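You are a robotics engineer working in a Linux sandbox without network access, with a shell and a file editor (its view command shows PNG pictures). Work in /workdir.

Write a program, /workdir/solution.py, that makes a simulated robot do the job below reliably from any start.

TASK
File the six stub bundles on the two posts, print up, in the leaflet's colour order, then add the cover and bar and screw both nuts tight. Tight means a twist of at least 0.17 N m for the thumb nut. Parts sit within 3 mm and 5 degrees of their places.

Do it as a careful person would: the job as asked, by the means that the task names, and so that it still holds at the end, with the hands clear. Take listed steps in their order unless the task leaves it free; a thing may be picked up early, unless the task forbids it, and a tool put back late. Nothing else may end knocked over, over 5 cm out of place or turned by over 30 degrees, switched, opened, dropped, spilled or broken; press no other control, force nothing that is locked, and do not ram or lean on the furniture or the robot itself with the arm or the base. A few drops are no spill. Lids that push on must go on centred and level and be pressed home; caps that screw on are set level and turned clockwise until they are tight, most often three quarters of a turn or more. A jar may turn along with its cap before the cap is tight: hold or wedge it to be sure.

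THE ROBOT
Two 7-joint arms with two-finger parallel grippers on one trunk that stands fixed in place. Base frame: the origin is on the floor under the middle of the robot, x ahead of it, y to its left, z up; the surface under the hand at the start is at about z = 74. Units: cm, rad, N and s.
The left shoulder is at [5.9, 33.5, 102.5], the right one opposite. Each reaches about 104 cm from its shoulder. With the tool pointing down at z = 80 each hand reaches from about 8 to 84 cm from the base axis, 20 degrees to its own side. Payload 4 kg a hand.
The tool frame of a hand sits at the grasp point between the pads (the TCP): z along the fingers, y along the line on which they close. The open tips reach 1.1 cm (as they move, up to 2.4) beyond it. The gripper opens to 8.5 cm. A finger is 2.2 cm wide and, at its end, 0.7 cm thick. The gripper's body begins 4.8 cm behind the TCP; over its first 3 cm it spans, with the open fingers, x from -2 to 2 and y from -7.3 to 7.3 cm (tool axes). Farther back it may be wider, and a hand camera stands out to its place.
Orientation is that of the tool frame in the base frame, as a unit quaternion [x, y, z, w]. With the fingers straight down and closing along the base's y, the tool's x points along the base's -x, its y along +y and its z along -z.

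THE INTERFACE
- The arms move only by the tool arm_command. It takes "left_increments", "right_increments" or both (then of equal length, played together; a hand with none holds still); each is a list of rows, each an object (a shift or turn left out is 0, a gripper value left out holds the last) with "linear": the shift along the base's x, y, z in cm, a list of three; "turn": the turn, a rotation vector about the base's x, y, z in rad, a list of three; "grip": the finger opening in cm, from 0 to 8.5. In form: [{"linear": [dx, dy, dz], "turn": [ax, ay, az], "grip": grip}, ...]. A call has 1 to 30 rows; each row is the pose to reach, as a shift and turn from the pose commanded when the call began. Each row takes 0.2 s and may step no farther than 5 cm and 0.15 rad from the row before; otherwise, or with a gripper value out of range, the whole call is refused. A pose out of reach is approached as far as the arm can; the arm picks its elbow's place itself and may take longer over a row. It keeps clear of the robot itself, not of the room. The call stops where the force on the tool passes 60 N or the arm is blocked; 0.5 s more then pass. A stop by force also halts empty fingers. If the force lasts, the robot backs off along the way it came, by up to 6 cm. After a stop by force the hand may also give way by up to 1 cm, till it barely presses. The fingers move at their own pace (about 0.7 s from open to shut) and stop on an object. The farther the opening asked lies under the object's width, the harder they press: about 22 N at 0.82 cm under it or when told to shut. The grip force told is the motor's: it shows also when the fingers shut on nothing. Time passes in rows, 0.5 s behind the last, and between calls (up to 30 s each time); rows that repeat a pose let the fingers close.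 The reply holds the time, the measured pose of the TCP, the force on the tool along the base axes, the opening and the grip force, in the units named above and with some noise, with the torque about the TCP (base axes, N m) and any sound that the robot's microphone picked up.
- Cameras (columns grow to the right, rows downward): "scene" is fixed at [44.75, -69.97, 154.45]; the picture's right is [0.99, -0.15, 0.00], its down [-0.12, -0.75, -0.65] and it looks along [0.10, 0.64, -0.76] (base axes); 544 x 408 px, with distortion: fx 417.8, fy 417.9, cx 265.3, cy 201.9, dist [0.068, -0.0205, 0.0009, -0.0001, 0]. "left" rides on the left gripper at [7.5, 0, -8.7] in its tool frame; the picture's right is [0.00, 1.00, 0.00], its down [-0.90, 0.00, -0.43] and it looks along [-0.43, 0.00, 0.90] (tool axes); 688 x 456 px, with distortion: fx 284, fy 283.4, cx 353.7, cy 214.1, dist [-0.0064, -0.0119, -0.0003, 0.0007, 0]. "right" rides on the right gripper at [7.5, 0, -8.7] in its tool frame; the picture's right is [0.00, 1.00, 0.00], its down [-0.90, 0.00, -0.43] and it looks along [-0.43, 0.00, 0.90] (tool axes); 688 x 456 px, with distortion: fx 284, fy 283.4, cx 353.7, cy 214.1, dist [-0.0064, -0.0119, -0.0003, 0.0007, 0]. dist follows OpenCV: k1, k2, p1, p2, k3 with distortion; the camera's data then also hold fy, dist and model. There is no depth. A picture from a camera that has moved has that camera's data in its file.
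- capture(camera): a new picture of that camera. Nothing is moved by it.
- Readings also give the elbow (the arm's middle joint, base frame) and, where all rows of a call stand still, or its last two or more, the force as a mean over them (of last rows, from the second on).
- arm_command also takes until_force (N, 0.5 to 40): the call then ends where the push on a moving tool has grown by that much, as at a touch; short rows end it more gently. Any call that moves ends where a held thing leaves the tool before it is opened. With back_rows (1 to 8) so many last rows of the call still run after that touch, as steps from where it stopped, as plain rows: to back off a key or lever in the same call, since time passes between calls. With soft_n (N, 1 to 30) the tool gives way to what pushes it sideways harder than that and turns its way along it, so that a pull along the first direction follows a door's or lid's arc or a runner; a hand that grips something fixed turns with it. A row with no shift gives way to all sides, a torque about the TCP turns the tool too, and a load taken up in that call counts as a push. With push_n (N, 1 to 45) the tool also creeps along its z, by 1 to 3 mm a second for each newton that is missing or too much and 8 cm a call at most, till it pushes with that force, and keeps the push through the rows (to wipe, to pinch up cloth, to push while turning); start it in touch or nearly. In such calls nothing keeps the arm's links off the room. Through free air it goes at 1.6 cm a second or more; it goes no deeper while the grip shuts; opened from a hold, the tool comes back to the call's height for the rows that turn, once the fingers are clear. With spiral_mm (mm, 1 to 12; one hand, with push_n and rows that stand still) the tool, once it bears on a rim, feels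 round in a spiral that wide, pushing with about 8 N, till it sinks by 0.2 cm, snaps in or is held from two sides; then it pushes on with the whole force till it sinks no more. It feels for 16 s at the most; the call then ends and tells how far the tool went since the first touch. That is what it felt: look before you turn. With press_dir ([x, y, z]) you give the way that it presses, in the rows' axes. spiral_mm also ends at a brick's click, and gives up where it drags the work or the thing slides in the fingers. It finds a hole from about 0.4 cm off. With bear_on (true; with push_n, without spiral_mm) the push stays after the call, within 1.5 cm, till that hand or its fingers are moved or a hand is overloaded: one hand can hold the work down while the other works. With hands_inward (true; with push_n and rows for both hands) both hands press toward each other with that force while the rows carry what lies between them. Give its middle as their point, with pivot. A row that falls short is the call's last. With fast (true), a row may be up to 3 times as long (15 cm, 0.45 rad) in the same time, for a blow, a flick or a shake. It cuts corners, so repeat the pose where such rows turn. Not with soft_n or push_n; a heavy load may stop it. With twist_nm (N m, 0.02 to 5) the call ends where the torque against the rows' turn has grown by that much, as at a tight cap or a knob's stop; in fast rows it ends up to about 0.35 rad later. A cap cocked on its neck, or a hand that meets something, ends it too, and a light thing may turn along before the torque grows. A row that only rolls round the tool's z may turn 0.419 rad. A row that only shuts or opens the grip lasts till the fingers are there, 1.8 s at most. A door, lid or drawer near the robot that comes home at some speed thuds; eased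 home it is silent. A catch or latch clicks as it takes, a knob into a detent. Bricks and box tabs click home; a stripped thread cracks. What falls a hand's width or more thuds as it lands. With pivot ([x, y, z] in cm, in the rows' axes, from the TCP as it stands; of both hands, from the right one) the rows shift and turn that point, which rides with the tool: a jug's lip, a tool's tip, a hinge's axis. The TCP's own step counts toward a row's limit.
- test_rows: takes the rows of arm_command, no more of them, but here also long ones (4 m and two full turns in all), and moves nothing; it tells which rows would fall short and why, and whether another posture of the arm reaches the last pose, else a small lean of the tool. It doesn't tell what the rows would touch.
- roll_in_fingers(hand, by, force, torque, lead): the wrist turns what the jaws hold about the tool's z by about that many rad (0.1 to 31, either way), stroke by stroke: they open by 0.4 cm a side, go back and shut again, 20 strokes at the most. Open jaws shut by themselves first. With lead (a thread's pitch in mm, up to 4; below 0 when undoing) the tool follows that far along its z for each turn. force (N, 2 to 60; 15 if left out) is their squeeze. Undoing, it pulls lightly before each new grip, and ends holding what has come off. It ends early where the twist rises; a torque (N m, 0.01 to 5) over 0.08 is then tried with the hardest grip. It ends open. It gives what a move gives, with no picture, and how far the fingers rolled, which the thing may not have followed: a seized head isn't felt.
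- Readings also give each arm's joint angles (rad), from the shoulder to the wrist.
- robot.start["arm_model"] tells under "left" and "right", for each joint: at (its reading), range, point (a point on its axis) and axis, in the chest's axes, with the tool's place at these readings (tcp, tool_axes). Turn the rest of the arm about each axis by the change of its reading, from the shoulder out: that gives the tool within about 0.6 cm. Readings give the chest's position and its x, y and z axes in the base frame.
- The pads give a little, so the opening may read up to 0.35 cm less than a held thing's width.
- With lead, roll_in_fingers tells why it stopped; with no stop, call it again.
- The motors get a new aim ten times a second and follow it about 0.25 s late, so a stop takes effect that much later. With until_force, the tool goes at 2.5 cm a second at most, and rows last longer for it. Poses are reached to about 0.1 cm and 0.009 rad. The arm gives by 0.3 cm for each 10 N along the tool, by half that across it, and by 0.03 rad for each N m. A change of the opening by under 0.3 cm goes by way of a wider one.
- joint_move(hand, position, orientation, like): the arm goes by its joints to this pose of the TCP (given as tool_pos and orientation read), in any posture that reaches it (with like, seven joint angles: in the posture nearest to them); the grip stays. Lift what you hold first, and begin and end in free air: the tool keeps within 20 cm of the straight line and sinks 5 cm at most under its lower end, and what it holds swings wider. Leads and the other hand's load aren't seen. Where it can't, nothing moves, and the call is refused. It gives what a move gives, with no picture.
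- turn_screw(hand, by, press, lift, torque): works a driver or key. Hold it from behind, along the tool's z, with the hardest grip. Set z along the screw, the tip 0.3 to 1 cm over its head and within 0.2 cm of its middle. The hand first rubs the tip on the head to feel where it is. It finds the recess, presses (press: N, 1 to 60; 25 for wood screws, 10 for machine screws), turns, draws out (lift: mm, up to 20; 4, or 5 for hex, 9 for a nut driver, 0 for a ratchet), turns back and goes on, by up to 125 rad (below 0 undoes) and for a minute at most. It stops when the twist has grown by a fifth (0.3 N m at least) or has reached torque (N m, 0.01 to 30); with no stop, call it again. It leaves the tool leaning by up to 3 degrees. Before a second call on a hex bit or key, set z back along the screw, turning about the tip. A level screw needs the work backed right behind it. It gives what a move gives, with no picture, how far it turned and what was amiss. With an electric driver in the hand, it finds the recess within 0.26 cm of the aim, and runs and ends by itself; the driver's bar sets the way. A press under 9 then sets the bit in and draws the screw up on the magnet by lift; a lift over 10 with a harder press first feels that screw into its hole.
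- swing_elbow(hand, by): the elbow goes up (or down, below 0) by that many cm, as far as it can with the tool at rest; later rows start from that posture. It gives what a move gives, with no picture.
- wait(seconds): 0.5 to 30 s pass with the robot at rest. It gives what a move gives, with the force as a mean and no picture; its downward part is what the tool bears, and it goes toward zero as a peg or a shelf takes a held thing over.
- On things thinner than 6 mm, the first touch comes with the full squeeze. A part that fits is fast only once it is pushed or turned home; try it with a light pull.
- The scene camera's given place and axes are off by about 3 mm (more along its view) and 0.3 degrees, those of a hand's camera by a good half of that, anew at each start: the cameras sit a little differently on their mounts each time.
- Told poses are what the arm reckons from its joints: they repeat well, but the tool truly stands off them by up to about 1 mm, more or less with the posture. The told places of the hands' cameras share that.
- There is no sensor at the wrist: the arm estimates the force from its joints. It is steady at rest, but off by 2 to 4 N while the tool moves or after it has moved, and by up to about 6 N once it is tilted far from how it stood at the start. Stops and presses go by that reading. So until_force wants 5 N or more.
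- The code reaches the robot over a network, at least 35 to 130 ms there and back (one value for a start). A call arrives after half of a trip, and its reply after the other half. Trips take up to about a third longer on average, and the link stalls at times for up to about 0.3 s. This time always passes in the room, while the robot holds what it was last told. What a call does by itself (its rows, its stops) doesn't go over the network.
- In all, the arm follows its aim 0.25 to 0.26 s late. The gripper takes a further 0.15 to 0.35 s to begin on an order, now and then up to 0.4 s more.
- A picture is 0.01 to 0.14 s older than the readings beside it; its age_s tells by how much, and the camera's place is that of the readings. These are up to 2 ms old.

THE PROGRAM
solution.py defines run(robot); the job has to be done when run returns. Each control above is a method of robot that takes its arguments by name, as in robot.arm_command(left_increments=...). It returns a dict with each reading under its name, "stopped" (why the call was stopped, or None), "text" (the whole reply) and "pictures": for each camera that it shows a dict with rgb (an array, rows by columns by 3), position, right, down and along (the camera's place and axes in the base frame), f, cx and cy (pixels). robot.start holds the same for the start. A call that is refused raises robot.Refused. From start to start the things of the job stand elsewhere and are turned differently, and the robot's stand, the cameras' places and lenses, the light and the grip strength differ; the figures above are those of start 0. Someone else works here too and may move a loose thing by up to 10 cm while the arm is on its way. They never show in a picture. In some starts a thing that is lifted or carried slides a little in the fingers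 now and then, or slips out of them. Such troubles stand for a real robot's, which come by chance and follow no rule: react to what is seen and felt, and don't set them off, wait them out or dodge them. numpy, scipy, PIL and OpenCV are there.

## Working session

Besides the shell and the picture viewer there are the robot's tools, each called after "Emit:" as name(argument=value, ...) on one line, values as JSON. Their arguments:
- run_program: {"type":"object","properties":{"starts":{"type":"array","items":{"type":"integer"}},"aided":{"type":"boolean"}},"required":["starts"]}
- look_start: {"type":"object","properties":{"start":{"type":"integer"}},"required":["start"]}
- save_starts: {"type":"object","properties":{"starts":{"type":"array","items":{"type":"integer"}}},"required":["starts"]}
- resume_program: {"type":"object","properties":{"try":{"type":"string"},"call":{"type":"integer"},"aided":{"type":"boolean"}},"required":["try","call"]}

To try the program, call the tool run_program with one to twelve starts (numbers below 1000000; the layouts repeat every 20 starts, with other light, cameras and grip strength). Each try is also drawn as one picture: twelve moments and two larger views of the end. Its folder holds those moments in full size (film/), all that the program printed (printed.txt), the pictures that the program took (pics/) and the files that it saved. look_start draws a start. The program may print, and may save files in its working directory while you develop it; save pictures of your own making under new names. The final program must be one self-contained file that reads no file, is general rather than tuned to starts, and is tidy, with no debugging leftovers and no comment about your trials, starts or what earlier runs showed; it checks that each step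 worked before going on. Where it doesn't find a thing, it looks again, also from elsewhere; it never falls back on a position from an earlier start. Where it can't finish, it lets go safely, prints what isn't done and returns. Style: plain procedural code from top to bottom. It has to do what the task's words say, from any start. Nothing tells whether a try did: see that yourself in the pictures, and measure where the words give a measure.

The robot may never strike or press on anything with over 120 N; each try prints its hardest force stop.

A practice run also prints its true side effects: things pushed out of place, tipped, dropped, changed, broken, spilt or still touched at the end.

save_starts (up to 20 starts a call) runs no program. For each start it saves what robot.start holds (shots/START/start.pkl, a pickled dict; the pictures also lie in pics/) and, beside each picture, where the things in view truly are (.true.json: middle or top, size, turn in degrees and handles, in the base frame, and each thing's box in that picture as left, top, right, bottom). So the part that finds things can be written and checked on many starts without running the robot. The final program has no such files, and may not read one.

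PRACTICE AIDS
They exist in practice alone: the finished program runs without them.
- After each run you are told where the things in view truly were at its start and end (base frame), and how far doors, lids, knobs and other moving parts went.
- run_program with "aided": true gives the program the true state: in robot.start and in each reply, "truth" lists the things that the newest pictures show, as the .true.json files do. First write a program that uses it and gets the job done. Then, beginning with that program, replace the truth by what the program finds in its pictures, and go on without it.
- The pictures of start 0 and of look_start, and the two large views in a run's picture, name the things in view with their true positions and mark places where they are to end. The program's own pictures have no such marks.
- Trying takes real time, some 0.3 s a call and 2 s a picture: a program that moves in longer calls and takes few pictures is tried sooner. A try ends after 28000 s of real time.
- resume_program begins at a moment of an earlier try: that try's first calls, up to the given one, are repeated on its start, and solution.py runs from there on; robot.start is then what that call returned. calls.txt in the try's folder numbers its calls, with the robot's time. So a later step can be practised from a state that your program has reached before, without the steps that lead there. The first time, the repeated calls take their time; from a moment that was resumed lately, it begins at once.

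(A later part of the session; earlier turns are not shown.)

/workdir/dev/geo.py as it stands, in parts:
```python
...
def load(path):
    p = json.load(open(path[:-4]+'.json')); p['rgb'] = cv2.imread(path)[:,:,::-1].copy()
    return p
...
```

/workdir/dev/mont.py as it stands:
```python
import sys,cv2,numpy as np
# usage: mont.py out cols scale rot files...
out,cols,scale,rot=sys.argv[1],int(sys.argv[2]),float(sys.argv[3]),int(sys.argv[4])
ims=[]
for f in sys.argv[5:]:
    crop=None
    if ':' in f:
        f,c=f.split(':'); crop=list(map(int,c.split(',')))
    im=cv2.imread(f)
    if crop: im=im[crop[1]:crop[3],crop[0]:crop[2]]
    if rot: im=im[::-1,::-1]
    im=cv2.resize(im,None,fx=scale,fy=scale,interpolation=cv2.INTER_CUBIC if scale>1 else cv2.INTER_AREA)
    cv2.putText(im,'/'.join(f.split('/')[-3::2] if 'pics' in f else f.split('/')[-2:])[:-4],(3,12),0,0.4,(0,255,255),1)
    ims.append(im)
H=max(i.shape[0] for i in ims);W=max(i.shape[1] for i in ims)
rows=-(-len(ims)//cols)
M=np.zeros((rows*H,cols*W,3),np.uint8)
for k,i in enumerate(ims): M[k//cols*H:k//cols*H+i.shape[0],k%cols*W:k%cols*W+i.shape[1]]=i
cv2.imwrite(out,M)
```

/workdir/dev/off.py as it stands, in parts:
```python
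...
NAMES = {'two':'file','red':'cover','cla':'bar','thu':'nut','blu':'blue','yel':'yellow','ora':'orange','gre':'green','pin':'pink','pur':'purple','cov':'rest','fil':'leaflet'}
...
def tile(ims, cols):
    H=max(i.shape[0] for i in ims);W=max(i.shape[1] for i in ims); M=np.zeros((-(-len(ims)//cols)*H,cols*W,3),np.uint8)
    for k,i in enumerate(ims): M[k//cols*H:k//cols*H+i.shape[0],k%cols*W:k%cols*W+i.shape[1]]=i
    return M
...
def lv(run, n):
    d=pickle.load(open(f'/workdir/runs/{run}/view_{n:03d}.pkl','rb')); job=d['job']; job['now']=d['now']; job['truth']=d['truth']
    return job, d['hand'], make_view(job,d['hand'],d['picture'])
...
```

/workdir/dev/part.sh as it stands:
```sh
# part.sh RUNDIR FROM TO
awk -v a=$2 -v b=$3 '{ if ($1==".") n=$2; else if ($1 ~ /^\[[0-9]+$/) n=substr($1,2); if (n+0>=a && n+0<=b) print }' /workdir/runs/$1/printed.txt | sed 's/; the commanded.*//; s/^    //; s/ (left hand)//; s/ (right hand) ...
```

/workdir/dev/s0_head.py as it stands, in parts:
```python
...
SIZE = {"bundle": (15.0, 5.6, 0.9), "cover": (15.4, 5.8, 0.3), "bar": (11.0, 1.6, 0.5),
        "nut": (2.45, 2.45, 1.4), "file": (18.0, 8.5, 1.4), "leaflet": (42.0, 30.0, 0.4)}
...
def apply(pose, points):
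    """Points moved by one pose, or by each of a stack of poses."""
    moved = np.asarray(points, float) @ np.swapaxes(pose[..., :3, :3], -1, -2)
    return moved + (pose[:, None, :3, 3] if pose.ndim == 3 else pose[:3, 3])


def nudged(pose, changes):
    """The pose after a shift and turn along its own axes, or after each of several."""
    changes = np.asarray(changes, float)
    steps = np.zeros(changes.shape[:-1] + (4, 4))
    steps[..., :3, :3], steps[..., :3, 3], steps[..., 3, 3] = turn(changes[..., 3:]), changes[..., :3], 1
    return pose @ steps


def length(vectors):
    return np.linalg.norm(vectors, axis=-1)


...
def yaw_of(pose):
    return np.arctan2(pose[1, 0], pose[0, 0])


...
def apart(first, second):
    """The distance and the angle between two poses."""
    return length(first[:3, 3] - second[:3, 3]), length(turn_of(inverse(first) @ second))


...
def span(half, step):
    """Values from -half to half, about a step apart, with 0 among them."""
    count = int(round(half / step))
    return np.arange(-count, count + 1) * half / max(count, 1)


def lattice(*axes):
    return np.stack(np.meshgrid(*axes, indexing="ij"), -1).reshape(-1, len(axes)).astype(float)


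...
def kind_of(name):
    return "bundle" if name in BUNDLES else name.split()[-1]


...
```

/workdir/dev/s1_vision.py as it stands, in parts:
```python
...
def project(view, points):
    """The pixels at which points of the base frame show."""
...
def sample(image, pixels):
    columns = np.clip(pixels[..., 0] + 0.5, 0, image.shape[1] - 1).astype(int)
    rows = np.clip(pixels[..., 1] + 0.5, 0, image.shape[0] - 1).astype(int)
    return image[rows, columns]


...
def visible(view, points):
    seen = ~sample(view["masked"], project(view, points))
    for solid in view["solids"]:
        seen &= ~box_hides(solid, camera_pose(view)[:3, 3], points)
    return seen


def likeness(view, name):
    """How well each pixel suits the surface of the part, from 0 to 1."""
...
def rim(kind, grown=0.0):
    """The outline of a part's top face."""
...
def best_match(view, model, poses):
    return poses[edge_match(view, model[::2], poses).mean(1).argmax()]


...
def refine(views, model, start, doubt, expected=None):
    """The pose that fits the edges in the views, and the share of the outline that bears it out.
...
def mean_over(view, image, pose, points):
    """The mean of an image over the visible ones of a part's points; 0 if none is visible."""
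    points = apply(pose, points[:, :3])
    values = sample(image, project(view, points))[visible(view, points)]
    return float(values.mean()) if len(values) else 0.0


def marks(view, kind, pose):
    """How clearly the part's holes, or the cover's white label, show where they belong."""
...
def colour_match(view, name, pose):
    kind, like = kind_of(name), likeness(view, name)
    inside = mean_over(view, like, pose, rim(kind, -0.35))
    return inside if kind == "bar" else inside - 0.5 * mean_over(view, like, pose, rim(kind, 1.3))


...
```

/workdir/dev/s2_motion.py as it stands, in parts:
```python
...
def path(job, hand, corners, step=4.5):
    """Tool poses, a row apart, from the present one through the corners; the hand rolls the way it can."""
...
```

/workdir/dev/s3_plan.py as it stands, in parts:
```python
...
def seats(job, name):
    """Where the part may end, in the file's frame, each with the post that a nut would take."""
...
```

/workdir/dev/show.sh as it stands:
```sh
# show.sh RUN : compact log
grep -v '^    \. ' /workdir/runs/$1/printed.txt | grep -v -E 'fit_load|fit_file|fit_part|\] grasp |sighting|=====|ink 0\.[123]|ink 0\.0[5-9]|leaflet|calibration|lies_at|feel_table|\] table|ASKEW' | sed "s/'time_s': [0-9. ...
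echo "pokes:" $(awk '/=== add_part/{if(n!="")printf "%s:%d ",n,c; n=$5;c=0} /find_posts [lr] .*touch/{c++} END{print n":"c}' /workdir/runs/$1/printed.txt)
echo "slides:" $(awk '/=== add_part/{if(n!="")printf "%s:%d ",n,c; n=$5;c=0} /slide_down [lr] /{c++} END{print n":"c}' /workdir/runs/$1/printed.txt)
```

```bash
cd /workdir/dev; sed -i 's/| cut -c1-170/| grep -v -E "TORQUE|fingers rolled|screw_down|on purpose" | cut -c1-150/' show.sh; for s in 100 113 117; do echo "== $s"; bash show.sh 010_start$s | uniq | head -62; done
```

```text
== 100
blue: a finger came down on something
[55 109s] AROUND blue ('(74.00 -38.77 74.90 y53.2 t0.1)', 'TRUE blue s [74.0, -38.8] top74.9 y53.0 t0')
[67 127s] DROPPED blue beside
[75 136s] AROUND blue ('(43.99 14.04 75.71 y19.5 t13.2)', 'TRUE blue s [44.0, 14.1] top76.6 y-160.0 t13')
[114 198s] DROPPED yellow near
[122 205s] AROUND yellow ('(32.97 3.47 75.69 y64.7 t16.6)', 'TRUE yellow [33.1, 3.4] top76.5 y-115.0 t17')
[162 264s] DROPPED orange beside
[170 271s] AROUND orange ('(40.47 11.94 75.54 y17.2 t10.4)', 'TRUE orange [40.4, 12.0] top76.1 y-163.0 t11')
[212 334s] DROPPED green on
[226 353s] DROPPED pink over
[240 372s] DROPPED purple here
[248 382s] AROUND purple ('(47.41 -40.41 74.87 y33.5 t0.0)', 'TRUE purple [47.4, -40.5] top74.9 y33.0 t0')
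purple: the file is not where it was
[273 414s] AROUND purple ('(42.06 18.10 74.86 y-150.0 t0.6)', 'TRUE purple [42.1, 18.1] top74.9 y-150.0 t0')
[303 461s] DROPPED cover near
[343 515s] AROUND cover False
[379 563s] AROUND cover ('(45.53 3.44 82.24 y19.1 t24.6)', 'TRUE red fi [45.5, 3.4] top83.5 y-161.0 t24')
[440 666s] DROPPED bar beside
[448 674s] AROUND bar ('(38.70 10.65 74.45 y19.3 t2.8)', 'TRUE clamp  [38.7, 10.6] top74.5 y-161.0 t0')
[484 725s] felt 75.43 lies_overturned
[494 738s] DROPPED first nut beside
[502 746s] AROUND first nut ('(41.53 12.79 75.49 y1.5 t0.1)', 'TRUE thumb  [41.5, 12.8] top75.4 y-9.0 t0')
[507 754s] felt 75.40 lies_overturned
[536 788s] DROPPED second nut beside
[544 796s] AROUND second nut ('(46.25 22.56 74.91 y-4.5 t1.7)', 'TRUE thumb  [46.3, 22.6] top75.4 y177.0 t180')
[551 807s] felt 74.92 lies_overturned
[557 816s] TURN OVER second nut
second nut: there is no free place to set it down
Stopped: second nut could not be put on the file. Not on the file: second nut. Nuts not tight: 2.
standing back: there is no free place to set it down
[572 886s] END
pokes: blue:0 yellow:0 orange:0 green:0 pink:0 purple:0 cover:3 bar:0 first:0 second:0
slides: blue:1 yellow:1 orange:1 green:0 pink:0 purple:1 cover:1 bar:1 first:1 second:0
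== 113
[52 99s] DROPPED blue near
[60 106s] AROUND blue ('(66.11 8.97 76.16 y44.9 t3.3)', 'TRUE blue s [65.9, 9.1] top76.3 y-135.0 t0')
yellow: it left the fingers
[110 186s] AROUND yellow ('(71.43 -0.80 74.92 y-118.6 t0.6)', 'TRUE yellow [71.5, -0.8] top74.9 y-118.0 t0')
yellow: a finger came down on something
[124 206s] AROUND yellow ('(71.57 -0.90 74.87 y-118.3 t0.8)', 'TRUE yellow [71.5, -0.8] top74.9 y-118.0 t0')
yellow: a finger came down on something
[150 255s] AROUND yellow ('(71.46 -0.81 74.93 y-118.5 t0.3)', 'TRUE yellow [71.5, -0.8] top74.9 y-118.0 t0')
yellow: a finger came down on something
[164 276s] AROUND yellow ('(71.58 -0.87 74.88 y-118.3 t1.1)', 'TRUE yellow [71.5, -0.8] top74.9 y-118.0 t0')
[164 276s] DRAG yellow right [71.91 -0.67 77.32] [ 0.78 -2.9   0.  ] 0.2s
[166 284s] felt 74.91 drag_clear
[174 293s] AROUND yellow ('(72.37 -3.59 74.87 y-115.5 t1.2)', 'TRUE yellow [72.2, -3.5] top74.9 y-115.0 t0')
[213 345s] DROPPED orange beside
[221 353s] AROUND orange ('(53.66 6.49 75.41 y-115.4 t5.5)', 'TRUE orange [53.5, 6.5] top76.1 y-116.0 t6')
[273 428s] DROPPED green on
[286 446s] DROPPED pink near
[294 452s] AROUND pink False
[331 504s] AROUND pink ('(61.33 0.32 81.76 y61.9 t45.7)', 'TRUE pink s [61.6, 0.2] top83.7 y-118.0 t46')
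pink: the fingers did not close on it
[351 542s] DROPPED purple near
[360 555s] AROUND purple ('(60.63 12.31 74.88 y-118.3 t0.1)', 'TRUE purple [60.7, 12.3] top74.9 y-118.0 t0')
purple: the file is not where it was
[400 622s] AROUND purple ('(72.21 -8.03 74.89 y-119.8 t0.7)', 'TRUE purple [72.1, -7.9] top74.9 y-120.0 t0')
purple: the file is not where it was
[424 653s] AROUND purple ('(72.21 -7.92 74.86 y-120.1 t0.7)', 'TRUE purple [72.1, -7.9] top74.9 y-120.0 t0')
purple: the file is not where it was
[477 760s] AROUND purple ('(72.26 -7.95 74.85 y-120.6 t0.9)', 'TRUE purple [72.1, -7.9] top74.9 y-121.0 t0')
purple: the file is not where it was
[501 794s] AROUND purple ('(72.17 -7.98 74.87 y-119.9 t0.6)', 'TRUE purple [72.0, -7.9] top74.9 y-120.0 t0')
[501 794s] DRAG purple right [72.17 -7.98 77.32] [-1.5  2.6  0. ] 0.4s
[503 801s] felt 74.92 drag_clear
[511 809s] AROUND purple ('(70.81 -5.46 74.88 y-122.0 t0.7)', 'TRUE purple [70.7, -5.4] top74.9 y-122.0 t0')
purple: the file is not where it was
[547 861s] AROUND purple ('(72.25 -7.96 74.89 y-120.2 t0.3)', 'TRUE purple [72.1, -7.9] top74.9 y-120.0 t0')
purple: the file is not where it was
[586 916s] AROUND purple ('(71.98 -7.89 74.94 y-120.2 t0.3)', 'TRUE purple [72.0, -7.9] top74.9 y-120.0 t0')
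purple: it left the fingers
[618 995s] AROUND purple ('(71.90 -7.95 74.94 y60.0 t0.4)', 'TRUE purple [71.9, -7.9] top74.9 y-120.0 t0')
purple: the file is not where it was
[643 1031s] AROUND purple ('(72.20 -7.96 74.92 y-120.0 t1.0)', 'TRUE purple [72.1, -7.9] top74.9 y-120.0 t0')
[643 1031s] DRAG purple right [72.2  -7.96 77.32] [-1.5  2.6  0. ] 0.3s
[645 1039s] felt 74.91 drag_clear
[653 1047s] AROUND purple ('(70.94 -5.46 74.85 y-120.0 t0.8)', 'TRUE purple [70.8, -5.4] top74.9 y-120.0 t0')
purple: the file is not where it was
[692 1106s] AROUND purple ('(72.11 -7.92 74.89 y-120.6 t0.3)', 'TRUE purple [72.1, -7.9] top74.9 y-121.0 t0')
purple: the file is not where it was
[730 1192s] AROUND purple ('(72.07 -7.84 74.88 y-120.4 t0.5)', 'TRUE purple [72.1, -7.8] top74.9 y-120.0 t0')
[730 1192s] DRAG purple right [72.07 -7.84 77.32] [0.78 2.9  0.  ] 0.3s
[733 1205s] felt 74.91 drag_clear
[741 1215s] AROUND purple ('(72.92 -5.04 74.82 y-120.3 t1.0)', 'TRUE purple [72.8, -5.0] top74.9 y-120.0 t0')
purple: the file is not where it was
[780 1272s] AROUND purple ('(72.07 -7.90 74.90 y-120.1 t0.3)', 'TRUE purple [72.1, -7.9] top74.9 y-120.0 t0')
purple: it left the fingers
[799 1301s] AROUND purple ('(54.77 5.38 74.81 y-117.3 t0.9)', 'TRUE purple [54.6, 5.4] top74.9 y-117.0 t0')
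[799 1301s] DRAG purple left [54.77  5.38 77.32] [-1.5  2.6  0. ] 0.1s
[802 1312s] felt 74.95 drag_clear
[810 1322s] AROUND purple ('(53.30 7.79 74.93 y-117.6 t0.3)', 'TRUE purple [53.3, 7.8] top74.9 y-118.0 t0')
purple: the file is not where it was
[863 1427s] AROUND purple ('(72.17 -7.92 74.91 y-120.1 t0.8)', 'TRUE purple [72.0, -7.9] top74.9 y-120.0 t0')
purple: the file is not where it was
Stopped: purple could not be put on the file. Not on the file: purple, cover, bar, first nut, second nut. Nuts not tight: 2.
== 117
[54 108s] DROPPED blue near
[62 115s] AROUND blue ('(64.96 -1.77 75.12 y4.6 t0.3)', 'TRUE blue s [65.0, -1.8] top74.9 y-175.0 t180')
[62 115s] no grasp blue 3.2s
[62 115s] DRAG blue right [64.96 -1.77 77.36] [ 5.8  -1.55  0.  ] 0.2s
[64 125s] felt 74.91 drag_clear
[72 136s] AROUND blue ('(70.74 -3.23 75.04 y4.7 t0.6)', 'TRUE blue s [70.8, -3.2] top74.9 y-175.0 t180')
[74 140s] ink 0.000
[79 148s] TURN OVER blue
[127 237s] DROPPED yellow on
[140 256s] DROPPED orange near
[148 263s] AROUND orange ('(56.60 0.65 76.46 y4.7 t37.3)', 'TRUE orange [56.5, 0.8] top78.1 y-175.0 t37')
[198 365s] DROPPED green near
[206 372s] AROUND green ('(61.09 -2.08 74.93 y4.7 t0.5)', 'TRUE green  [61.0, -2.2] top74.9 y-176.0 t180')
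green: a finger came down on something
[219 392s] AROUND green ('(61.10 -2.06 74.92 y4.6 t0.5)', 'TRUE green  [61.0, -2.2] top74.9 y-176.0 t180')
green: a finger came down on something
[248 468s] AROUND green ('(60.99 -2.20 75.03 y4.4 t0.5)', 'TRUE green  [61.0, -2.2] top74.9 y-176.0 t180')
[263 497s] ink 0.000
[268 506s] TURN OVER green
[311 583s] DROPPED pink near
[319 590s] AROUND pink ('(65.56 -1.18 74.87 y4.7 t1.6)', 'TRUE pink s [65.5, -1.3] top74.9 y-175.0 t180')
[319 590s] no grasp pink 1.5s
[319 590s] DRAG pink right [65.56 -1.18 77.36] [ 4.83 -1.29  0.  ] 0.1s
[322 603s] felt 74.91 drag_clear
[330 613s] AROUND pink ('(70.37 -2.62 75.06 y4.4 t0.1)', 'TRUE pink s [70.4, -2.7] top74.9 y-176.0 t180')
[344 635s] ink 0.000
[349 643s] TURN OVER pink
[395 720s] DROPPED purple on
[408 738s] DROPPED cover beside
[416 748s] AROUND cover ('(63.86 17.54 75.14 y-175.0 t6.3)', 'TRUE red fi [63.9, 17.4] top76.0 y-175.0 t6')
[454 803s] DROPPED bar here
[462 812s] AROUND bar ('(78.16 36.69 75.59 y108.2 t10.5)', 'TRUE clamp  [78.2, 36.5] top76.5 y-72.0 t10')
[500 883s] DROPPED first nut near
[508 891s] AROUND first nut False
[528 924s] AROUND first nut ('(52.49 -33.70 75.62 y-36.4 t44.3)', 'TRUE thumb  [52.9, -33.9] top76.6 y3.0 t45')
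[546 958s] felt 75.49 lies_overturned
first nut: it does not sit in the fingers as it should
[567 984s] AROUND first nut ('(59.99 17.96 75.41 y-0.1 t0.7)', 'TRUE thumb  [60.0, 17.8] top75.4 y-8.0 t0')
[572 991s] felt 75.47 lies_overturned
first nut: it does not sit in the fingers as it should
[593 1017s] AROUND first nut ('(55.99 16.06 75.44 y-1.9 t0.5)', 'TRUE thumb  [56.0, 15.9] top75.4 y-7.0 t0')
[598 1024s] felt 75.47 lies_overturned
first nut: it does not sit in the fingers as it should
[634 1078s] AROUND first nut ('(55.94 16.04 75.43 y8.0 t2.6)', 'TRUE thumb  [55.9, 15.9] top75.4 y-7.0 t0')
[639 1088s] felt 75.49 lies_overturned
first nut: it does not sit in the fingers as it should
[660 1112s] AROUND first nut ('(56.00 16.06 75.41 y1.0 t0.8)', 'TRUE thumb  [56.0, 15.9] top75.4 y-8.0 t0')
[660 1112s] DRAG first nut left [56.   16.06 77.86] [-1.5  2.6  0. ] 0.0s
[662 1118s] felt 75.45 drag_clear
[670 1127s] AROUND first nut ('(54.44 18.69 75.53 y87.9 t1.7)', 'TRUE thumb  [54.4, 18.6] top75.4 y-8.0 t0')
[677 1138s] felt 75.47 lies_overturned
first nut: it does not sit in the fingers as it should
[698 1163s] AROUND first nut ('(60.05 17.98 75.38 y2.2 t0.6)', 'TRUE thumb  [60.0, 17.9] top75.4 y-37.0 t0')
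[704 1171s] felt 75.47 lies_overturned
first nut: it does not sit in the fingers as it should
[739 1221s] AROUND first nut ('(56.00 16.02 75.44 y6.2 t2.6)', 'TRUE thumb  [56.0, 15.9] top75.4 y-41.0 t0')
[739 1221s] DRAG first nut left [56.   16.02 77.86] [-1.5  2.6  0. ] 0.0s
[741 1227s] felt 75.48 drag_clear
[749 1235s] AROUND first nut ('(54.40 18.57 75.45 y-0.7 t1.7)', 'TRUE thumb  [54.4, 18.5] top75.4 y-41.0 t0')
[754 1243s] felt 75.47 lies_overturned
first nut: it does not sit in the fingers as it should
[780 1281s] DROPPED second nut near
```

```bash
cd /workdir/dev; bash part.sh 010_start100 226 231 | grep -v '^\.'; echo; bash part.sh 010_start113 331 341| grep -v '^\. .*travel'; echo;  bash part.sh 010_start117 550 557| grep -v '^\.'; bash part.sh 010_start117 756 860 | grep -v '^\.' | grep -v -E 'fit_file|grasp|fingers rolled|sighting file' | cut -c1-160 | head -32; cd ../runs; python ../dev/mont.py ../tmp/a.png 3 0.36 0 010_start100/o*_c22[6-9]_lies* 010_start113/o*_c33[5-9]_lies* 010_start113/o*_c34[0]_lies* 010_start119/o*_c266_file* 010_start117/o*_c55[0-6]_load* 010_start113/o*_c112_part* 2>&1 | tail -1; ls 010_start113/o*_c3[34]*lies* 010_start100/o*_c2[23]*lies* 010_start117/o*_c55*load* 010_start113/o*_c11*part*
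```

```text
[226 353s] DROPPED pink over
pink: dropped on purpose
[228 354s] sighting file False 0.3s
[228 354s] fit_file (45.60 3.16 75.43 y-160.9 t0.0) b0.59 moved 0.10 TRUE two-po [45.7, 3.1] top82.8 y-161.0 t0
[228 354s] lies_at pink True TRUE green  [45.7, 3.1] top79.0 y-161.0 t0
[228 354s] =========== add_part purple
[228 354s] grasp purple right [ 46.92 -34.01  76.01] lean [ 0. -0.  0.] yaw -148 0.0s
[231 360s] fit_part purple (46.74 -33.89 74.83 y32.0 t0.0) b1.00 moved 0.23 TRUE purple [46.7, -33.9] top74.9 y32.0 t0
[231 360s] grasp purple right [ 46.74 -33.89  76.01] lean [ 0. -0.  0.] yaw -148 0.0s
[231 360s] ink 0.286

[331 504s] sighting pink False 0.2s
[331 504s] ASKEW pink (61.28 0.31 81.59 y62.0 t47.7) 0.5s
[331 504s] AROUND pink ('(61.33 0.32 81.76 y61.9 t45.7)', 'TRUE pink s [61.6, 0.2] top83.7 y-118.0 t46')
[331 504s] grasp pink right [60.35  0.9  82.87] lean [-18.33 -41.94   0.  ] yaw -116 0.4s
. 335 carry>pick_up r [60.38, 0.85, 82.89] w6.89 g0 F[-2.2, 1.5, 1.3] Tz0.08 q7=-0.18 514.7s  
. 336 close_on>set_grip r [60.47, 0.95, 83.43] w4.75 g2 F[0.7, -1.0, 7.8] Tz0.12 q7=-0.20 515.9s  
pink: the fingers did not close on it
. 337 recover>set_grip r [60.4, 1.0, 83.36] w6.31 g0 F[-1.1, 0.8, -0.7] Tz0.20 q7=-0.20 517.5s  
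. 338 recover>rise r [60.41, 0.96, 87.74] w6.31 g0 F[-0.7, 1.0, -1.2] Tz-0.02 q7=-0.14 518.5s  
[340 522s] sighting file (63.99 3.19 75.40 y-117.9 t0.0) 0.3s
[340 522s] lies_at pink True TRUE green  [63.9, 3.2] top79.0 y-118.0 t0
[340 522s] =========== add_part purple
[340 522s] grasp purple right [47.5  -3.14 76.03] lean [ 0. -0.  0.] yaw -91 0.0s

[552 966s] fit_load first nut held [-0.05 -0.    1.09] [   0.44    0.12 -179.92] (60.05 -6.02 75.50 y-30.0 t0.1) TRUE thumb  [60.0, -6.1] top75.4 y-8.0 t0
[555 969s] fit_load first nut held [-0.05 -0.    1.09] [   0.44    0.12 -179.92] (57.04 13.59 85.92 y-24.9 t0.1) TRUE thumb  [57.0, 13.5] top85.8 y-3.0 t0
first nut: it does not sit in the fingers as it should
[760 1250s] fit_load first nut held [-0.05 -0.    1.03] [ -0.08  -0.03 150.21] (54.43 18.58 75.48 y-0.7 t0.1) TRUE thumb  [54.4, 18.5] top75.4 y-41.0 t0
[763 1253s] fit_load first nut held [-0.05 -0.    1.03] [ -0.08  -0.03 150.21] (57.05 13.53 85.89 y5.4 t0.3) TRUE thumb  [57.0, 13.4] top85.9 y-35.0 t1
first nut: it does not sit in the fingers as it should
[769 1262s] lies_at first nut False TRUE clamp  [62.8, 4.9] top81.6 y5.0 t0
[769 1262s] lies_at first nut False TRUE clamp  [62.8, 4.9] top81.6 y5.0 t0
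[769 1262s] lies_at first nut True TRUE clamp  [62.8, 4.9] top81.6 y5.0 t0
[769 1262s] =========== add_part second nut
[772 1269s] fit_part second nut (77.70 -32.05 75.44 y0.0 t0.0) b1.00 moved 0.05 TRUE thumb  [77.7, -32.1] top75.4 y-98.0 t0
[777 1276s] fit_load second nut held [-0.13  0.04  1.06] [   5.53    0.06 -179.83] (77.67 -32.07 75.42 y0.0 t0.1) TRUE thumb  [77.7, -32.0] top75.4 y-98.0 t1
[780 1281s] DROPPED second nut near
second nut: dropped on purpose
[782 1283s] lies_at second nut False TRUE clamp  [62.8, 4.9] top81.6 y5.0 t0
[788 1289s] sighting second nut (55.88 15.91 75.48 y-0.0 t0.0) 0.3s
[788 1289s] AROUND second nut ('(55.89 15.91 75.52 y0.1 t1.4)', 'TRUE thumb  [56.0, 15.9] top75.4 y-42.0 t0')
[790 1292s] fit_part second nut (55.98 15.90 75.47 y0.1 t0.0) b1.00 moved 0.10 TRUE thumb  [56.0, 15.9] top75.4 y-42.0 t0
[793 1297s] felt 75.37 lies_overturned
[799 1305s] fit_load second nut held [-0.05  0.05  1.03] [   0.05    0.13 -150.  ] (56.01 15.92 75.44 y0.1 t0.0) TRUE thumb  [56.0, 16.0] top75.4 y-38.0 t1
[802 1309s] fit_load second nut held [-0.05  0.05  1.02] [   0.1     0.11 -150.  ] (53.67 5.06 85.86 y4.6 t0.4) TRUE thumb  [53.7, 5.1] top85.9 y-34.0 t1
[818 1329s] fit_load second nut held [-0.06  0.05  1.02] [   0.12    0.09 -150.  ] (58.38 -1.54 85.86 y5.9 t0.4) TRUE thumb  [58.4, -1.5] top85.9 y-32.0 t1
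[825 1338s] lies_at second nut True TRUE thumb  [66.3, 5.1] top83.4 y-34.0 t0
[825 1338s] =========== add_part 0
[837 1495s] felt 83.12 screw_down
[849 1566s] felt 83.02 screw_down
[850 1567s] =========== add_part 1

010_start100/o052_c228_lies_pink.jpg
010_start113/o018_c113_part_yellow.jpg
010_start113/o067_c340_lies_pink.jpg
010_start117/o110_c552_load_first_nut.jpg
010_start117/o111_c555_load_first_nut.jpg
```

```bash
cd /workdir/runs; python ../dev/mont.py ../tmp/a.png 2 0.45 0 010_start100/o052* 010_start113/o067* 010_start119/o*_c266_file* 010_start117/o111* 010_start113/o018* $(ls 010_start117/o*_c769_lies* | tail -1)
```

```text
(no output)
```

View /workdir/tmp/a.png

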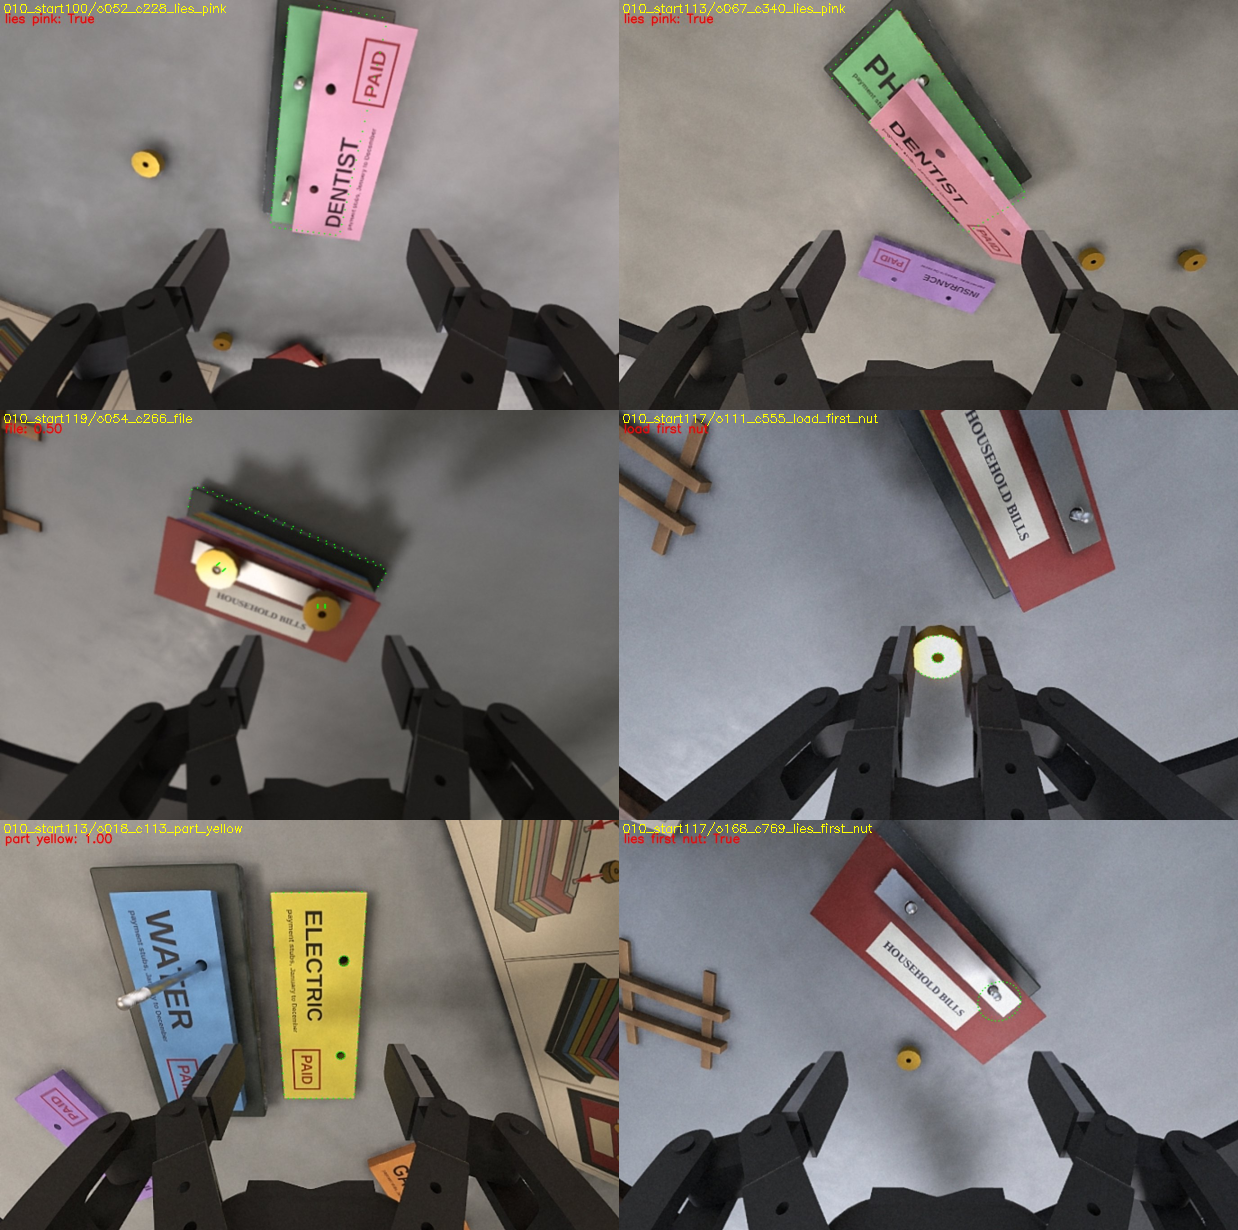

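```bash
cd /workdir/dev; cat > t13.py <<'E'
exec(open('off.py').read())
import re, collections
R=collections.defaultdict(list)
for d in sorted(glob.glob('../runs/010_*')):
    run=os.path.basename(d); done=set()
    for l in open(d+'/printed.txt'):
        m=re.match(r'\[(\d+) \d+s\] lies_at (.*?) (True|False)',l)
        if not m or m[1] in done: continue
        done.add(m[1]); n,name=int(m[1]),m[2]; kind=kind_of(name)
        if run=='010_start100' and n>228 or run=='010_start113' and n>340: continue
        job,h,v=lv(run,n); ts=job['truth']['things'] if isinstance(job['truth'],dict) else job['truth']
        for seat,post in seats(job,name):
            if abs(yaw_of(seat))>0.01: continue
            model, expected = rim(kind), job["things"]["file"] @ seat
            true=any(NAMES[t['name'][:3]]==name.split()[-1] and length(np.array(t['centre'])-apply(expected,(0,0,-SIZE[kind][2]/2)))<0.45 for t in ts)
            start = best_match(v, model, nudged(expected, lattice(span(0.3, 0.1), span(0.3, 0.1), [0], [0], [0], [0])))
            pose, support = refine([v], model, start, [0.3, 0.3, 0.1, 0.01, 0.01, 0.05], expected)
            like=likeness(v,name)
            R[kind,true].append((support,*apart(pose,expected),mean_over(v,like,pose,rim(kind,-0.35)),colour_match(v,name,pose),marks(v,kind,pose),visible(v,apply(pose,model[:,:3])).mean(),int(run[-3:]),n))
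for k in sorted(R):
    a=np.array(R[k]); print(k,len(a),'\n  min',a.min(0)[:7],'\n  max',a.max(0)[:7])
    a=a[a[:,0].argsort()]; print(a[:3] if k[1] else a[-3:])
job,h,v=lv('010_start117',555); p=v['tool']@job['load']['held']; px=project(v,apply(p,rim('nut',-0.35)[:,:3])); print(np.percentile(sample(v['rgb'],px),[10,50],axis=0),np.median(sample(v['hsv'],px),0), v['lens']['rgb'].max((0,1)))
E
python t13.py; for s in 119 101 105 110 115 103 107 116 117; do echo -n "$s g$(grep -m1 'close_on' ../runs/010_start$s/printed.txt | grep -o ' g[0-9]*'): "; grep -E "fingers rolled|felt .* screw_down" ../runs/010_start$s/printed.txt | head -14 | sed -E "s/.*'stopped': (None|'the twist at the wrist rose to the torque asked for').*rolled': ([0-9.]*).*/\1 \2/; s/'the twist.*for'/T/; s/None //; s/.*felt ([0-9.]*).*/[\1]/" | tr '\n' ' '; echo; done; for s in 119 101 105 110 115 103 107 116; do bash show.sh 010_start$s | grep -v -E 'AROUND .*\(|DROPPED|felt|Filed|END|tightening' | cut -c1-90 | tr '\n' '|'; echo; done
```

```text
('bar', False) 4 
  min [ 0.25  0.41  0.    0.04  0.04 -0.33  1.  ] 
  max [0.35 0.54 0.02 0.06 0.06 0.06 1.  ]
[[  0.34   0.45   0.01   0.06   0.06   0.04   1.   116.   372.  ]
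 [  0.35   0.41   0.     0.04   0.04  -0.33   1.   107.   358.  ]
 [  0.35   0.54   0.02   0.06   0.06   0.06   1.   103.   395.  ]]
('bar', True) 9 
  min [ 0.97  0.03  0.    1.    1.   -0.29  1.  ] 
  max [1.   0.24 0.01 1.   1.   0.49 1.  ]
[[  0.97   0.11   0.01   1.     1.     0.1    1.   110.   287.  ]
 [  1.     0.1    0.     1.     1.     0.34   1.   101.   288.  ]
 [  1.     0.24   0.01   1.     1.     0.49   1.   105.   263.  ]]
('bundle', False) 39 
  min [ 0.03  0.1   0.    0.   -0.16 -0.27  0.82] 
  max [0.93 0.57 0.02 0.57 0.43 0.47 1.  ]
[[  0.79   0.23   0.01   0.    -0.05   0.06   1.   110.   111.  ]
 [  0.93   0.37   0.     0.     0.     0.23   1.   116.   172.  ]
 [  0.93   0.57   0.01   0.43   0.43  -0.08   0.82 113.   288.  ]]
('bundle', True) 62 
  min [0. 0. 0. 0. 0. 0. 0.] 
  max [1.   0.17 0.01 1.   1.   0.54 1.  ]
[[  0.     0.     0.     0.     0.     0.     0.   103.   348.  ]
 [  0.97   0.06   0.     0.94   0.94   0.45   1.   100.   151.  ]
 [  0.97   0.11   0.     0.96   0.96   0.49   1.   103.   173.  ]]
('cover', False) 4 
  min [ 0.61  0.3   0.    0.   -0.13  0.17  0.9 ] 
  max [0.74 0.38 0.01 0.04 0.   0.76 1.  ]
[[  0.62   0.32   0.01   0.01  -0.08   0.17   0.94 116.   327.  ]
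 [  0.7    0.38   0.01   0.    -0.13   0.63   0.97 116.   312.  ]
 [  0.74   0.3    0.     0.04  -0.     0.41   1.   103.   359.  ]]
('cover', True) 9 
  min [0.69 0.02 0.   1.   1.   1.71 0.93] 
  max [1.   0.16 0.02 1.   1.   1.81 1.  ]
[[  0.69   0.1    0.01   1.     1.     1.8    1.   119.   200.  ]
 [  0.85   0.15   0.01   1.     1.     1.81   1.   117.   444.  ]
 [  0.87   0.02   0.01   1.     1.     1.76   1.   103.   383.  ]]
('nut', False) 38 
  min [ 0.    0.    0.    0.   -0.07 -0.76  0.19] 
  max [0.5  0.56 0.   0.42 0.42 0.25 1.  ]
[[  0.5    0.3    0.     0.33   0.33   0.18   1.   117.   502.  ]
 [  0.5    0.39   0.     0.     0.     0.16   1.   117.   654.  ]
 [  0.5    0.24   0.     0.39   0.39   0.23   1.   117.   769.  ]]
('nut', True) 17 
  min [0.86 0.03 0.   0.94 0.9  0.57 1.  ] 
  max [1.   0.14 0.   1.   1.   0.85 1.  ]
[[  0.86   0.07   0.     1.     1.     0.85   1.   115.   334.  ]
 [  0.86   0.09   0.     1.     1.     0.75   1.   119.   251.  ]
 [  0.92   0.04   0.     0.94   0.94   0.67   1.   115.   248.  ]]
[[228.16 229.54 191.46]
 [229.7  231.4  225.97]] [48.18  0.1   1.51] [240 239 240]
119 g g33: 15.708 12.566 10.123 T 0.297 [82.95] 
101 g g41: 15.359 15.708 T 6.737 [82.90] 15.533 15.708 T 8.36 [82.90] T 0.035 [82.92] T 0.384 [82.92] 
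105 g g17: 15.533 15.708 T 9.652 [82.89] 15.359 15.533        {'stopped': 'the grip shut on nothing', 'time_s': 857.4, 'fingers rolled': 0.0, 'strokes': 0} [0.26, 0.04, -0.07] [82.98]        {'stopped': 'it turns too hard, or the strokes slip, at about 0.27 N m', 'time_s': 924.5, 'fingers rolled': 6.039, 'strokes': 7} [0.27, 0.14, -0.01] [82.89] T 3.002 [82.90] T 3.211 [82.91] 
110 g g40: 15.359 12.566 T 10.856 [82.95] 15.533 15.708 T 8.412 [82.91] T 0.209 [82.95] T 0.192 [82.94] 
115 g g35: 15.533 15.708 7.261 T 0.035 [82.95] 15.359 12.566 10.228 T 2.269 [82.91] T 0.035 [82.96] T 0.384 [82.93] 
103 g g37: 15.708 15.708        {'stopped': 'it turns too hard, or the strokes slip, at about 0.28 N m', 'time_s': 1146.0, 'fingers rolled': 6.405, 'strokes': 6} [0.28, 0.07, 0.09] [82.96] T 0.297 [82.96] 15.882 15.708 T 8.378 [82.95] T 0.035 [82.96] T 0.035 [82.95] 
107 g g32: 15.708 15.533 [83.08]        {'stopped': 'it turns too hard, or the strokes slip, at about 0.25 N m', 'time_s': 869.8, 'fingers rolled': 6.231, 'strokes': 6} [-0.37, -0.01, 0.04] [82.99] T 0.716 [82.98] 15.708 15.708 T 8.36 [82.96] T 0.716 [82.99] T 0.384 
116 g g28: 16.406 15.708        {'stopped': 'it turns too hard, or the strokes slip, at about 0.24 N m', 'time_s': 1106.4, 'fingers rolled': 5.568, 'strokes': 6} [-0.17, 0.1, 0.06] [82.93] T 0.716 [82.93] 16.232 15.708 9.425 T 0.384 [82.92] T 0.384 [82.95] T 0.209 
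117 g g33: 15.533 15.708 [83.12] T 7.016 [83.02] 15.708 15.708 15.708 15.708 [82.32] 15.708 15.708 15.708 15.708 
Stopped: a nut did not come tight. Not on the file: nothing. Nuts not tight: 1.|pokes: blue:0 yellow:0 orange:0 green:0 pink:0 purple:0 cover:0 bar:0 first:0 second:0 0:0|slides: blue:1 yellow:1 orange:4 green:1 pink:1 purple:1 cover:1 bar:1 first:1 second:1 0:|
pokes: blue:0 yellow:0 orange:0 green:0 pink:0 purple:0 cover:0 bar:0 first:1 second:3 0:0|slides: blue:1 yellow:1 orange:1 green:1 pink:1 purple:1 cover:1 bar:1 first:1 second:1 0:|
orange: stopped in row 1 (right hand): the held thing left the tool; the commanded pose is|pokes: blue:0 yellow:0 orange:0 green:0 pink:0 purple:0 cover:0 bar:0 first:0 second:1 0:0|slides: blue:1 yellow:1 orange:1 green:1 pink:1 purple:1 cover:1 bar:8 first:1 second:1 0:|
blue: it slid in the fingers|yellow: it left the fingers|first nut: the fingers did not close on it|second nut: it left the fingers|pokes: blue:0 yellow:0 orange:0 green:0 pink:0 purple:0 cover:0 bar:1 first:6 second:0 0:0|slides: blue:1 yellow:1 orange:1 green:1 pink:1 purple:1 cover:1 bar:1 first:1 second:1 0:|
second nut: it does not sit in the fingers as it should|second nut: it does not sit in the fingers as it should|pokes: blue:0 yellow:0 orange:0 green:0 pink:0 purple:0 cover:0 bar:0 first:0 second:1 0:0|slides: blue:1 yellow:1 orange:1 green:1 pink:1 purple:1 cover:1 bar:2 first:1 second:1 0:|
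blue: it left the fingers|[107 170s] no grasp yellow 3.8s|[107 170s] DRAG yellow left [44.14  7.05 77.33] [ 3.86 -1.04  0.  ] 0.1s|[119 193s] ink 0.000|[124 201s] TURN OVER yellow|yellow: it left the fingers|[137 214s] ink 0.000|[142 222s] TURN OVER yellow|orange: it left the fingers|cover: it left the fingers|first nut: it left the fingers|[440 681s] AROUND first nut False|[529 819s] AROUND second nut False|[548 850s] AROUND second nut False|second nut: it is nowhere to be seen|pokes: blue:0 yellow:0 orange:0 green:0 pink:0 purple:0 cover:0 bar:1 first:0 second:0 0:0|slides: blue:1 yellow:1 orange:2 green:1 pink:0 purple:0 cover:1 bar:1 first:1 second:1 0:|
[108 159s] AROUND yellow False|pokes: blue:0 yellow:0 orange:0 green:0 pink:0 purple:0 cover:0 bar:0 first:3 second:1 0:0|slides: blue:2 yellow:1 orange:1 green:1 pink:1 purple:1 cover:0 bar:8 first:0 second:1 0:|
[73 119s] ink 0.000|[78 127s] TURN OVER blue|[129 211s] no grasp yellow 2.3s|[129 211s] DRAG yellow right [ 40.18 -13.25  77.33] [1.81 6.76 0.  ] 0.1s|cover: it left the fingers|[438 718s] no grasp first nut 0.8s|[438 718s] DRAG first nut right [45.14 -9.39 77.83] [-2.6  1.5  0. ] 0.0s|[491 800s] TURN OVER first nut|pokes: blue:0 yellow:0 orange:0 green:0 pink:0 purple:0 cover:0 bar:0 first:0 second:0 0:0|slides: blue:2 yellow:1 orange:1 green:0 pink:1 purple:1 cover:1 bar:2 first:1 second:1 0:|
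```

```bash
cd /workdir/dev; bash part.sh 010_start103 330 349 | grep -v '^\.' | cut -c1-150 | tail -9; bash part.sh 010_start103 432 462 | grep -v '^\.' | cut -c1-150;  bash part.sh 010_start103 520 600 | grep -v '^\.' | cut -c1-150 | head -30; grep -h -o -i -E "crack[a-z ]*|thud[a-z ]*|click[a-z ]*" ../runs/010_*/printed.txt | sort | uniq -c; python - <<'E'
exec(open('off.py').read())
ims=[]
for run,ns in (('010_start103',(436,438,440)),('010_start103',(544,546,548)),('010_start107',(104,106,108)),('010_start100',(307,309,311)),):
    for n in ns:
        try: job,h,v=lv(run,n)
        except Exception as e: print(run,n,'none'); continue
        im=cv2.resize(v['lens']['rgb'][:,:,::-1],None,fx=0.66,fy=0.66,interpolation=cv2.INTER_AREA); cv2.putText(im,'%s %d'%(run,n),(3,12),0,0.4,(0,255,255),1); ims.append(im)
cv2.imwrite('../tmp/a.png',tile(ims,3))
import re
for s in (101,105,107,116):
    out=[]
    for l in open(f'../runs/010_start{s}/printed.txt'):
        m=re.match(r'\[(\d+) .*add_part [01]',l)
        if m:
            n=min(int(f[-7:-4]) for f in glob.glob(f'../runs/010_start{s}/view_*.pkl') if int(f[-7:-4])>int(m[1]))
            t=pickle.load(open(f'../runs/010_start{s}/view_{n:03d}.pkl','rb'))['truth']; t=t['things'] if isinstance(t,dict) else t
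            out.append([(x['yaw'],x['centre'][2]) for x in t if x['name'].startswith('thumb')])
    print(s,out)
E
```

```text
[331 530s] sighting file False 0.1s
[348 551s] sighting file False 0.2s
[348 551s] lies_at purple True TRUE purple [41.0, 14.5] top80.8 y-172.0 t0
[348 551s] =========== add_part cover
[348 551s] grasp cover left [66.51 16.6  77.03] lean [ 0. -0.  0.] yaw 99 0.0s
[434 676s] sighting file (40.95 14.59 75.45 y-171.2 t0.0) 0.3s
[434 676s] lies_at first nut False TRUE clamp  [41.3, 13.0] top81.6 y9.0 t0
[434 676s] lies_at first nut False TRUE clamp  [41.3, 13.0] top81.6 y9.0 t0
[440 681s] sighting first nut False 0.4s
[440 681s] ASKEW first nut False 1.1s
[440 681s] AROUND first nut False
[455 708s] sighting first nut False 2.1s
[521 812s] DROPPED second nut over
second nut: dropped on purpose
[523 814s] sighting file (40.99 14.57 75.42 y-171.1 t0.0) 0.4s
[523 814s] lies_at second nut False TRUE thumb  [38.0, 15.8] top82.5 y-157.0 t0
[529 819s] sighting second nut False 0.9s
[529 819s] ASKEW second nut False 2.7s
[529 819s] AROUND second nut False
[542 841s] sighting second nut (63.54 18.59 75.42 y0.0 t0.0) 2.2s
[548 850s] sighting second nut False 1.0s
[548 850s] ASKEW second nut False 2.2s
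[548 850s] AROUND second nut False
[561 869s] sighting second nut (38.75 22.34 75.48 y-0.0 t0.0) 2.2s
[567 879s] sighting second nut False 1.0s
[567 879s] ASKEW second nut (38.03 15.83 82.82 y-33.7 t0.1) 1.1s
[567 879s] AROUND second nut ('(38.00 15.83 82.54 y-31.4 t0.5)', 'TRUE thumb  [38.0, 15.8] top82.5 y-157.0 t0')
second nut: it is nowhere to be seen
[569 884s] sighting file (41.01 14.57 75.40 y-171.1 t0.0) 0.4s
[569 884s] lies_at second nut False TRUE thumb  [38.0, 15.8] top82.5 y-157.0 t0
[575 890s] sighting second nut False 1.1s
[575 890s] ASKEW second nut (37.96 15.93 82.83 y7.5 t9.4) 0.8s
[575 890s] AROUND second nut ('(37.98 15.87 82.57 y12.6 t4.5)', 'TRUE thumb  [38.0, 15.8] top82.5 y-157.0 t0')
[575 890s] grasp second nut right [37.84 15.85 84.14] lean [-0.2  -1.15  0.  ] yaw -167 0.3s
[585 911s] grasp second nut right [39.99  4.04 76.54] lean [ 0. -0.  0.] yaw -150 0.2s
[587 913s] fit_part second nut (39.87 4.13 75.44 y-0.3 t0.0) b1.00 moved 0.14 TRUE thumb  [39.9, 4.1] top75.4 y-167.0 t0
[587 913s] grasp second nut right [39.87  4.13 76.54] lean [ 0. -0.  0.] yaw -150 0.1s
[590 917s] felt 75.43 lies_overturned
[596 925s] fit_load second nut held [ 0.04 -0.03  1.07] [   0.04   -0.03 -150.19] (39.85 4.17 75.46 y-0.3 t0.0) TRUE thumb  [39.9, 4.1] top75.4 y-172.
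[599 928s] fit_load second nut held [ 0.03 -0.03  1.07] [   0.03   -0.02 -150.19] (32.23 12.70 85.81 y8.9 t0.2) TRUE thumb  [32.3, 12.7] top85.8 y-162
[599 928s] fit_file (40.95 14.57 75.49 y-171.3 t0.0) b0.87 moved 0.08 TRUE two-po [41.0, 14.6] top82.8 y-171.0 t0
010_start100 307 none
010_start100 309 none
010_start100 311 none
101 [[(86.0, 82.7), (147.0, 82.7)], [(86.0, 82.7), (36.0, 82.2)], [(-114.0, 82.2), (37.0, 82.2)], [(-114.0, 82.2), (36.0, 82.2)]]
105 [[(62.0, 82.7), (56.0, 82.7)], [(-63.0, 82.2), (56.0, 82.7)], [(-61.0, 82.2), (-141.0, 82.2)], [(-62.0, 82.2), (-141.0, 82.2)]]
107 [[(-126.0, 82.7), (-55.0, 82.7)], [(115.0, 82.2), (-55.0, 82.7)], [(116.0, 82.2), (109.0, 82.2)], [(115.0, 82.2), (109.0, 82.2)]]
116 [[(-80.0, 82.7), (-93.0, 82.7)], [(-80.0, 82.7), (152.0, 82.2)], [(82.0, 82.2), (153.0, 82.2)], [(82.0, 82.2), (152.0, 82.2)]]
```

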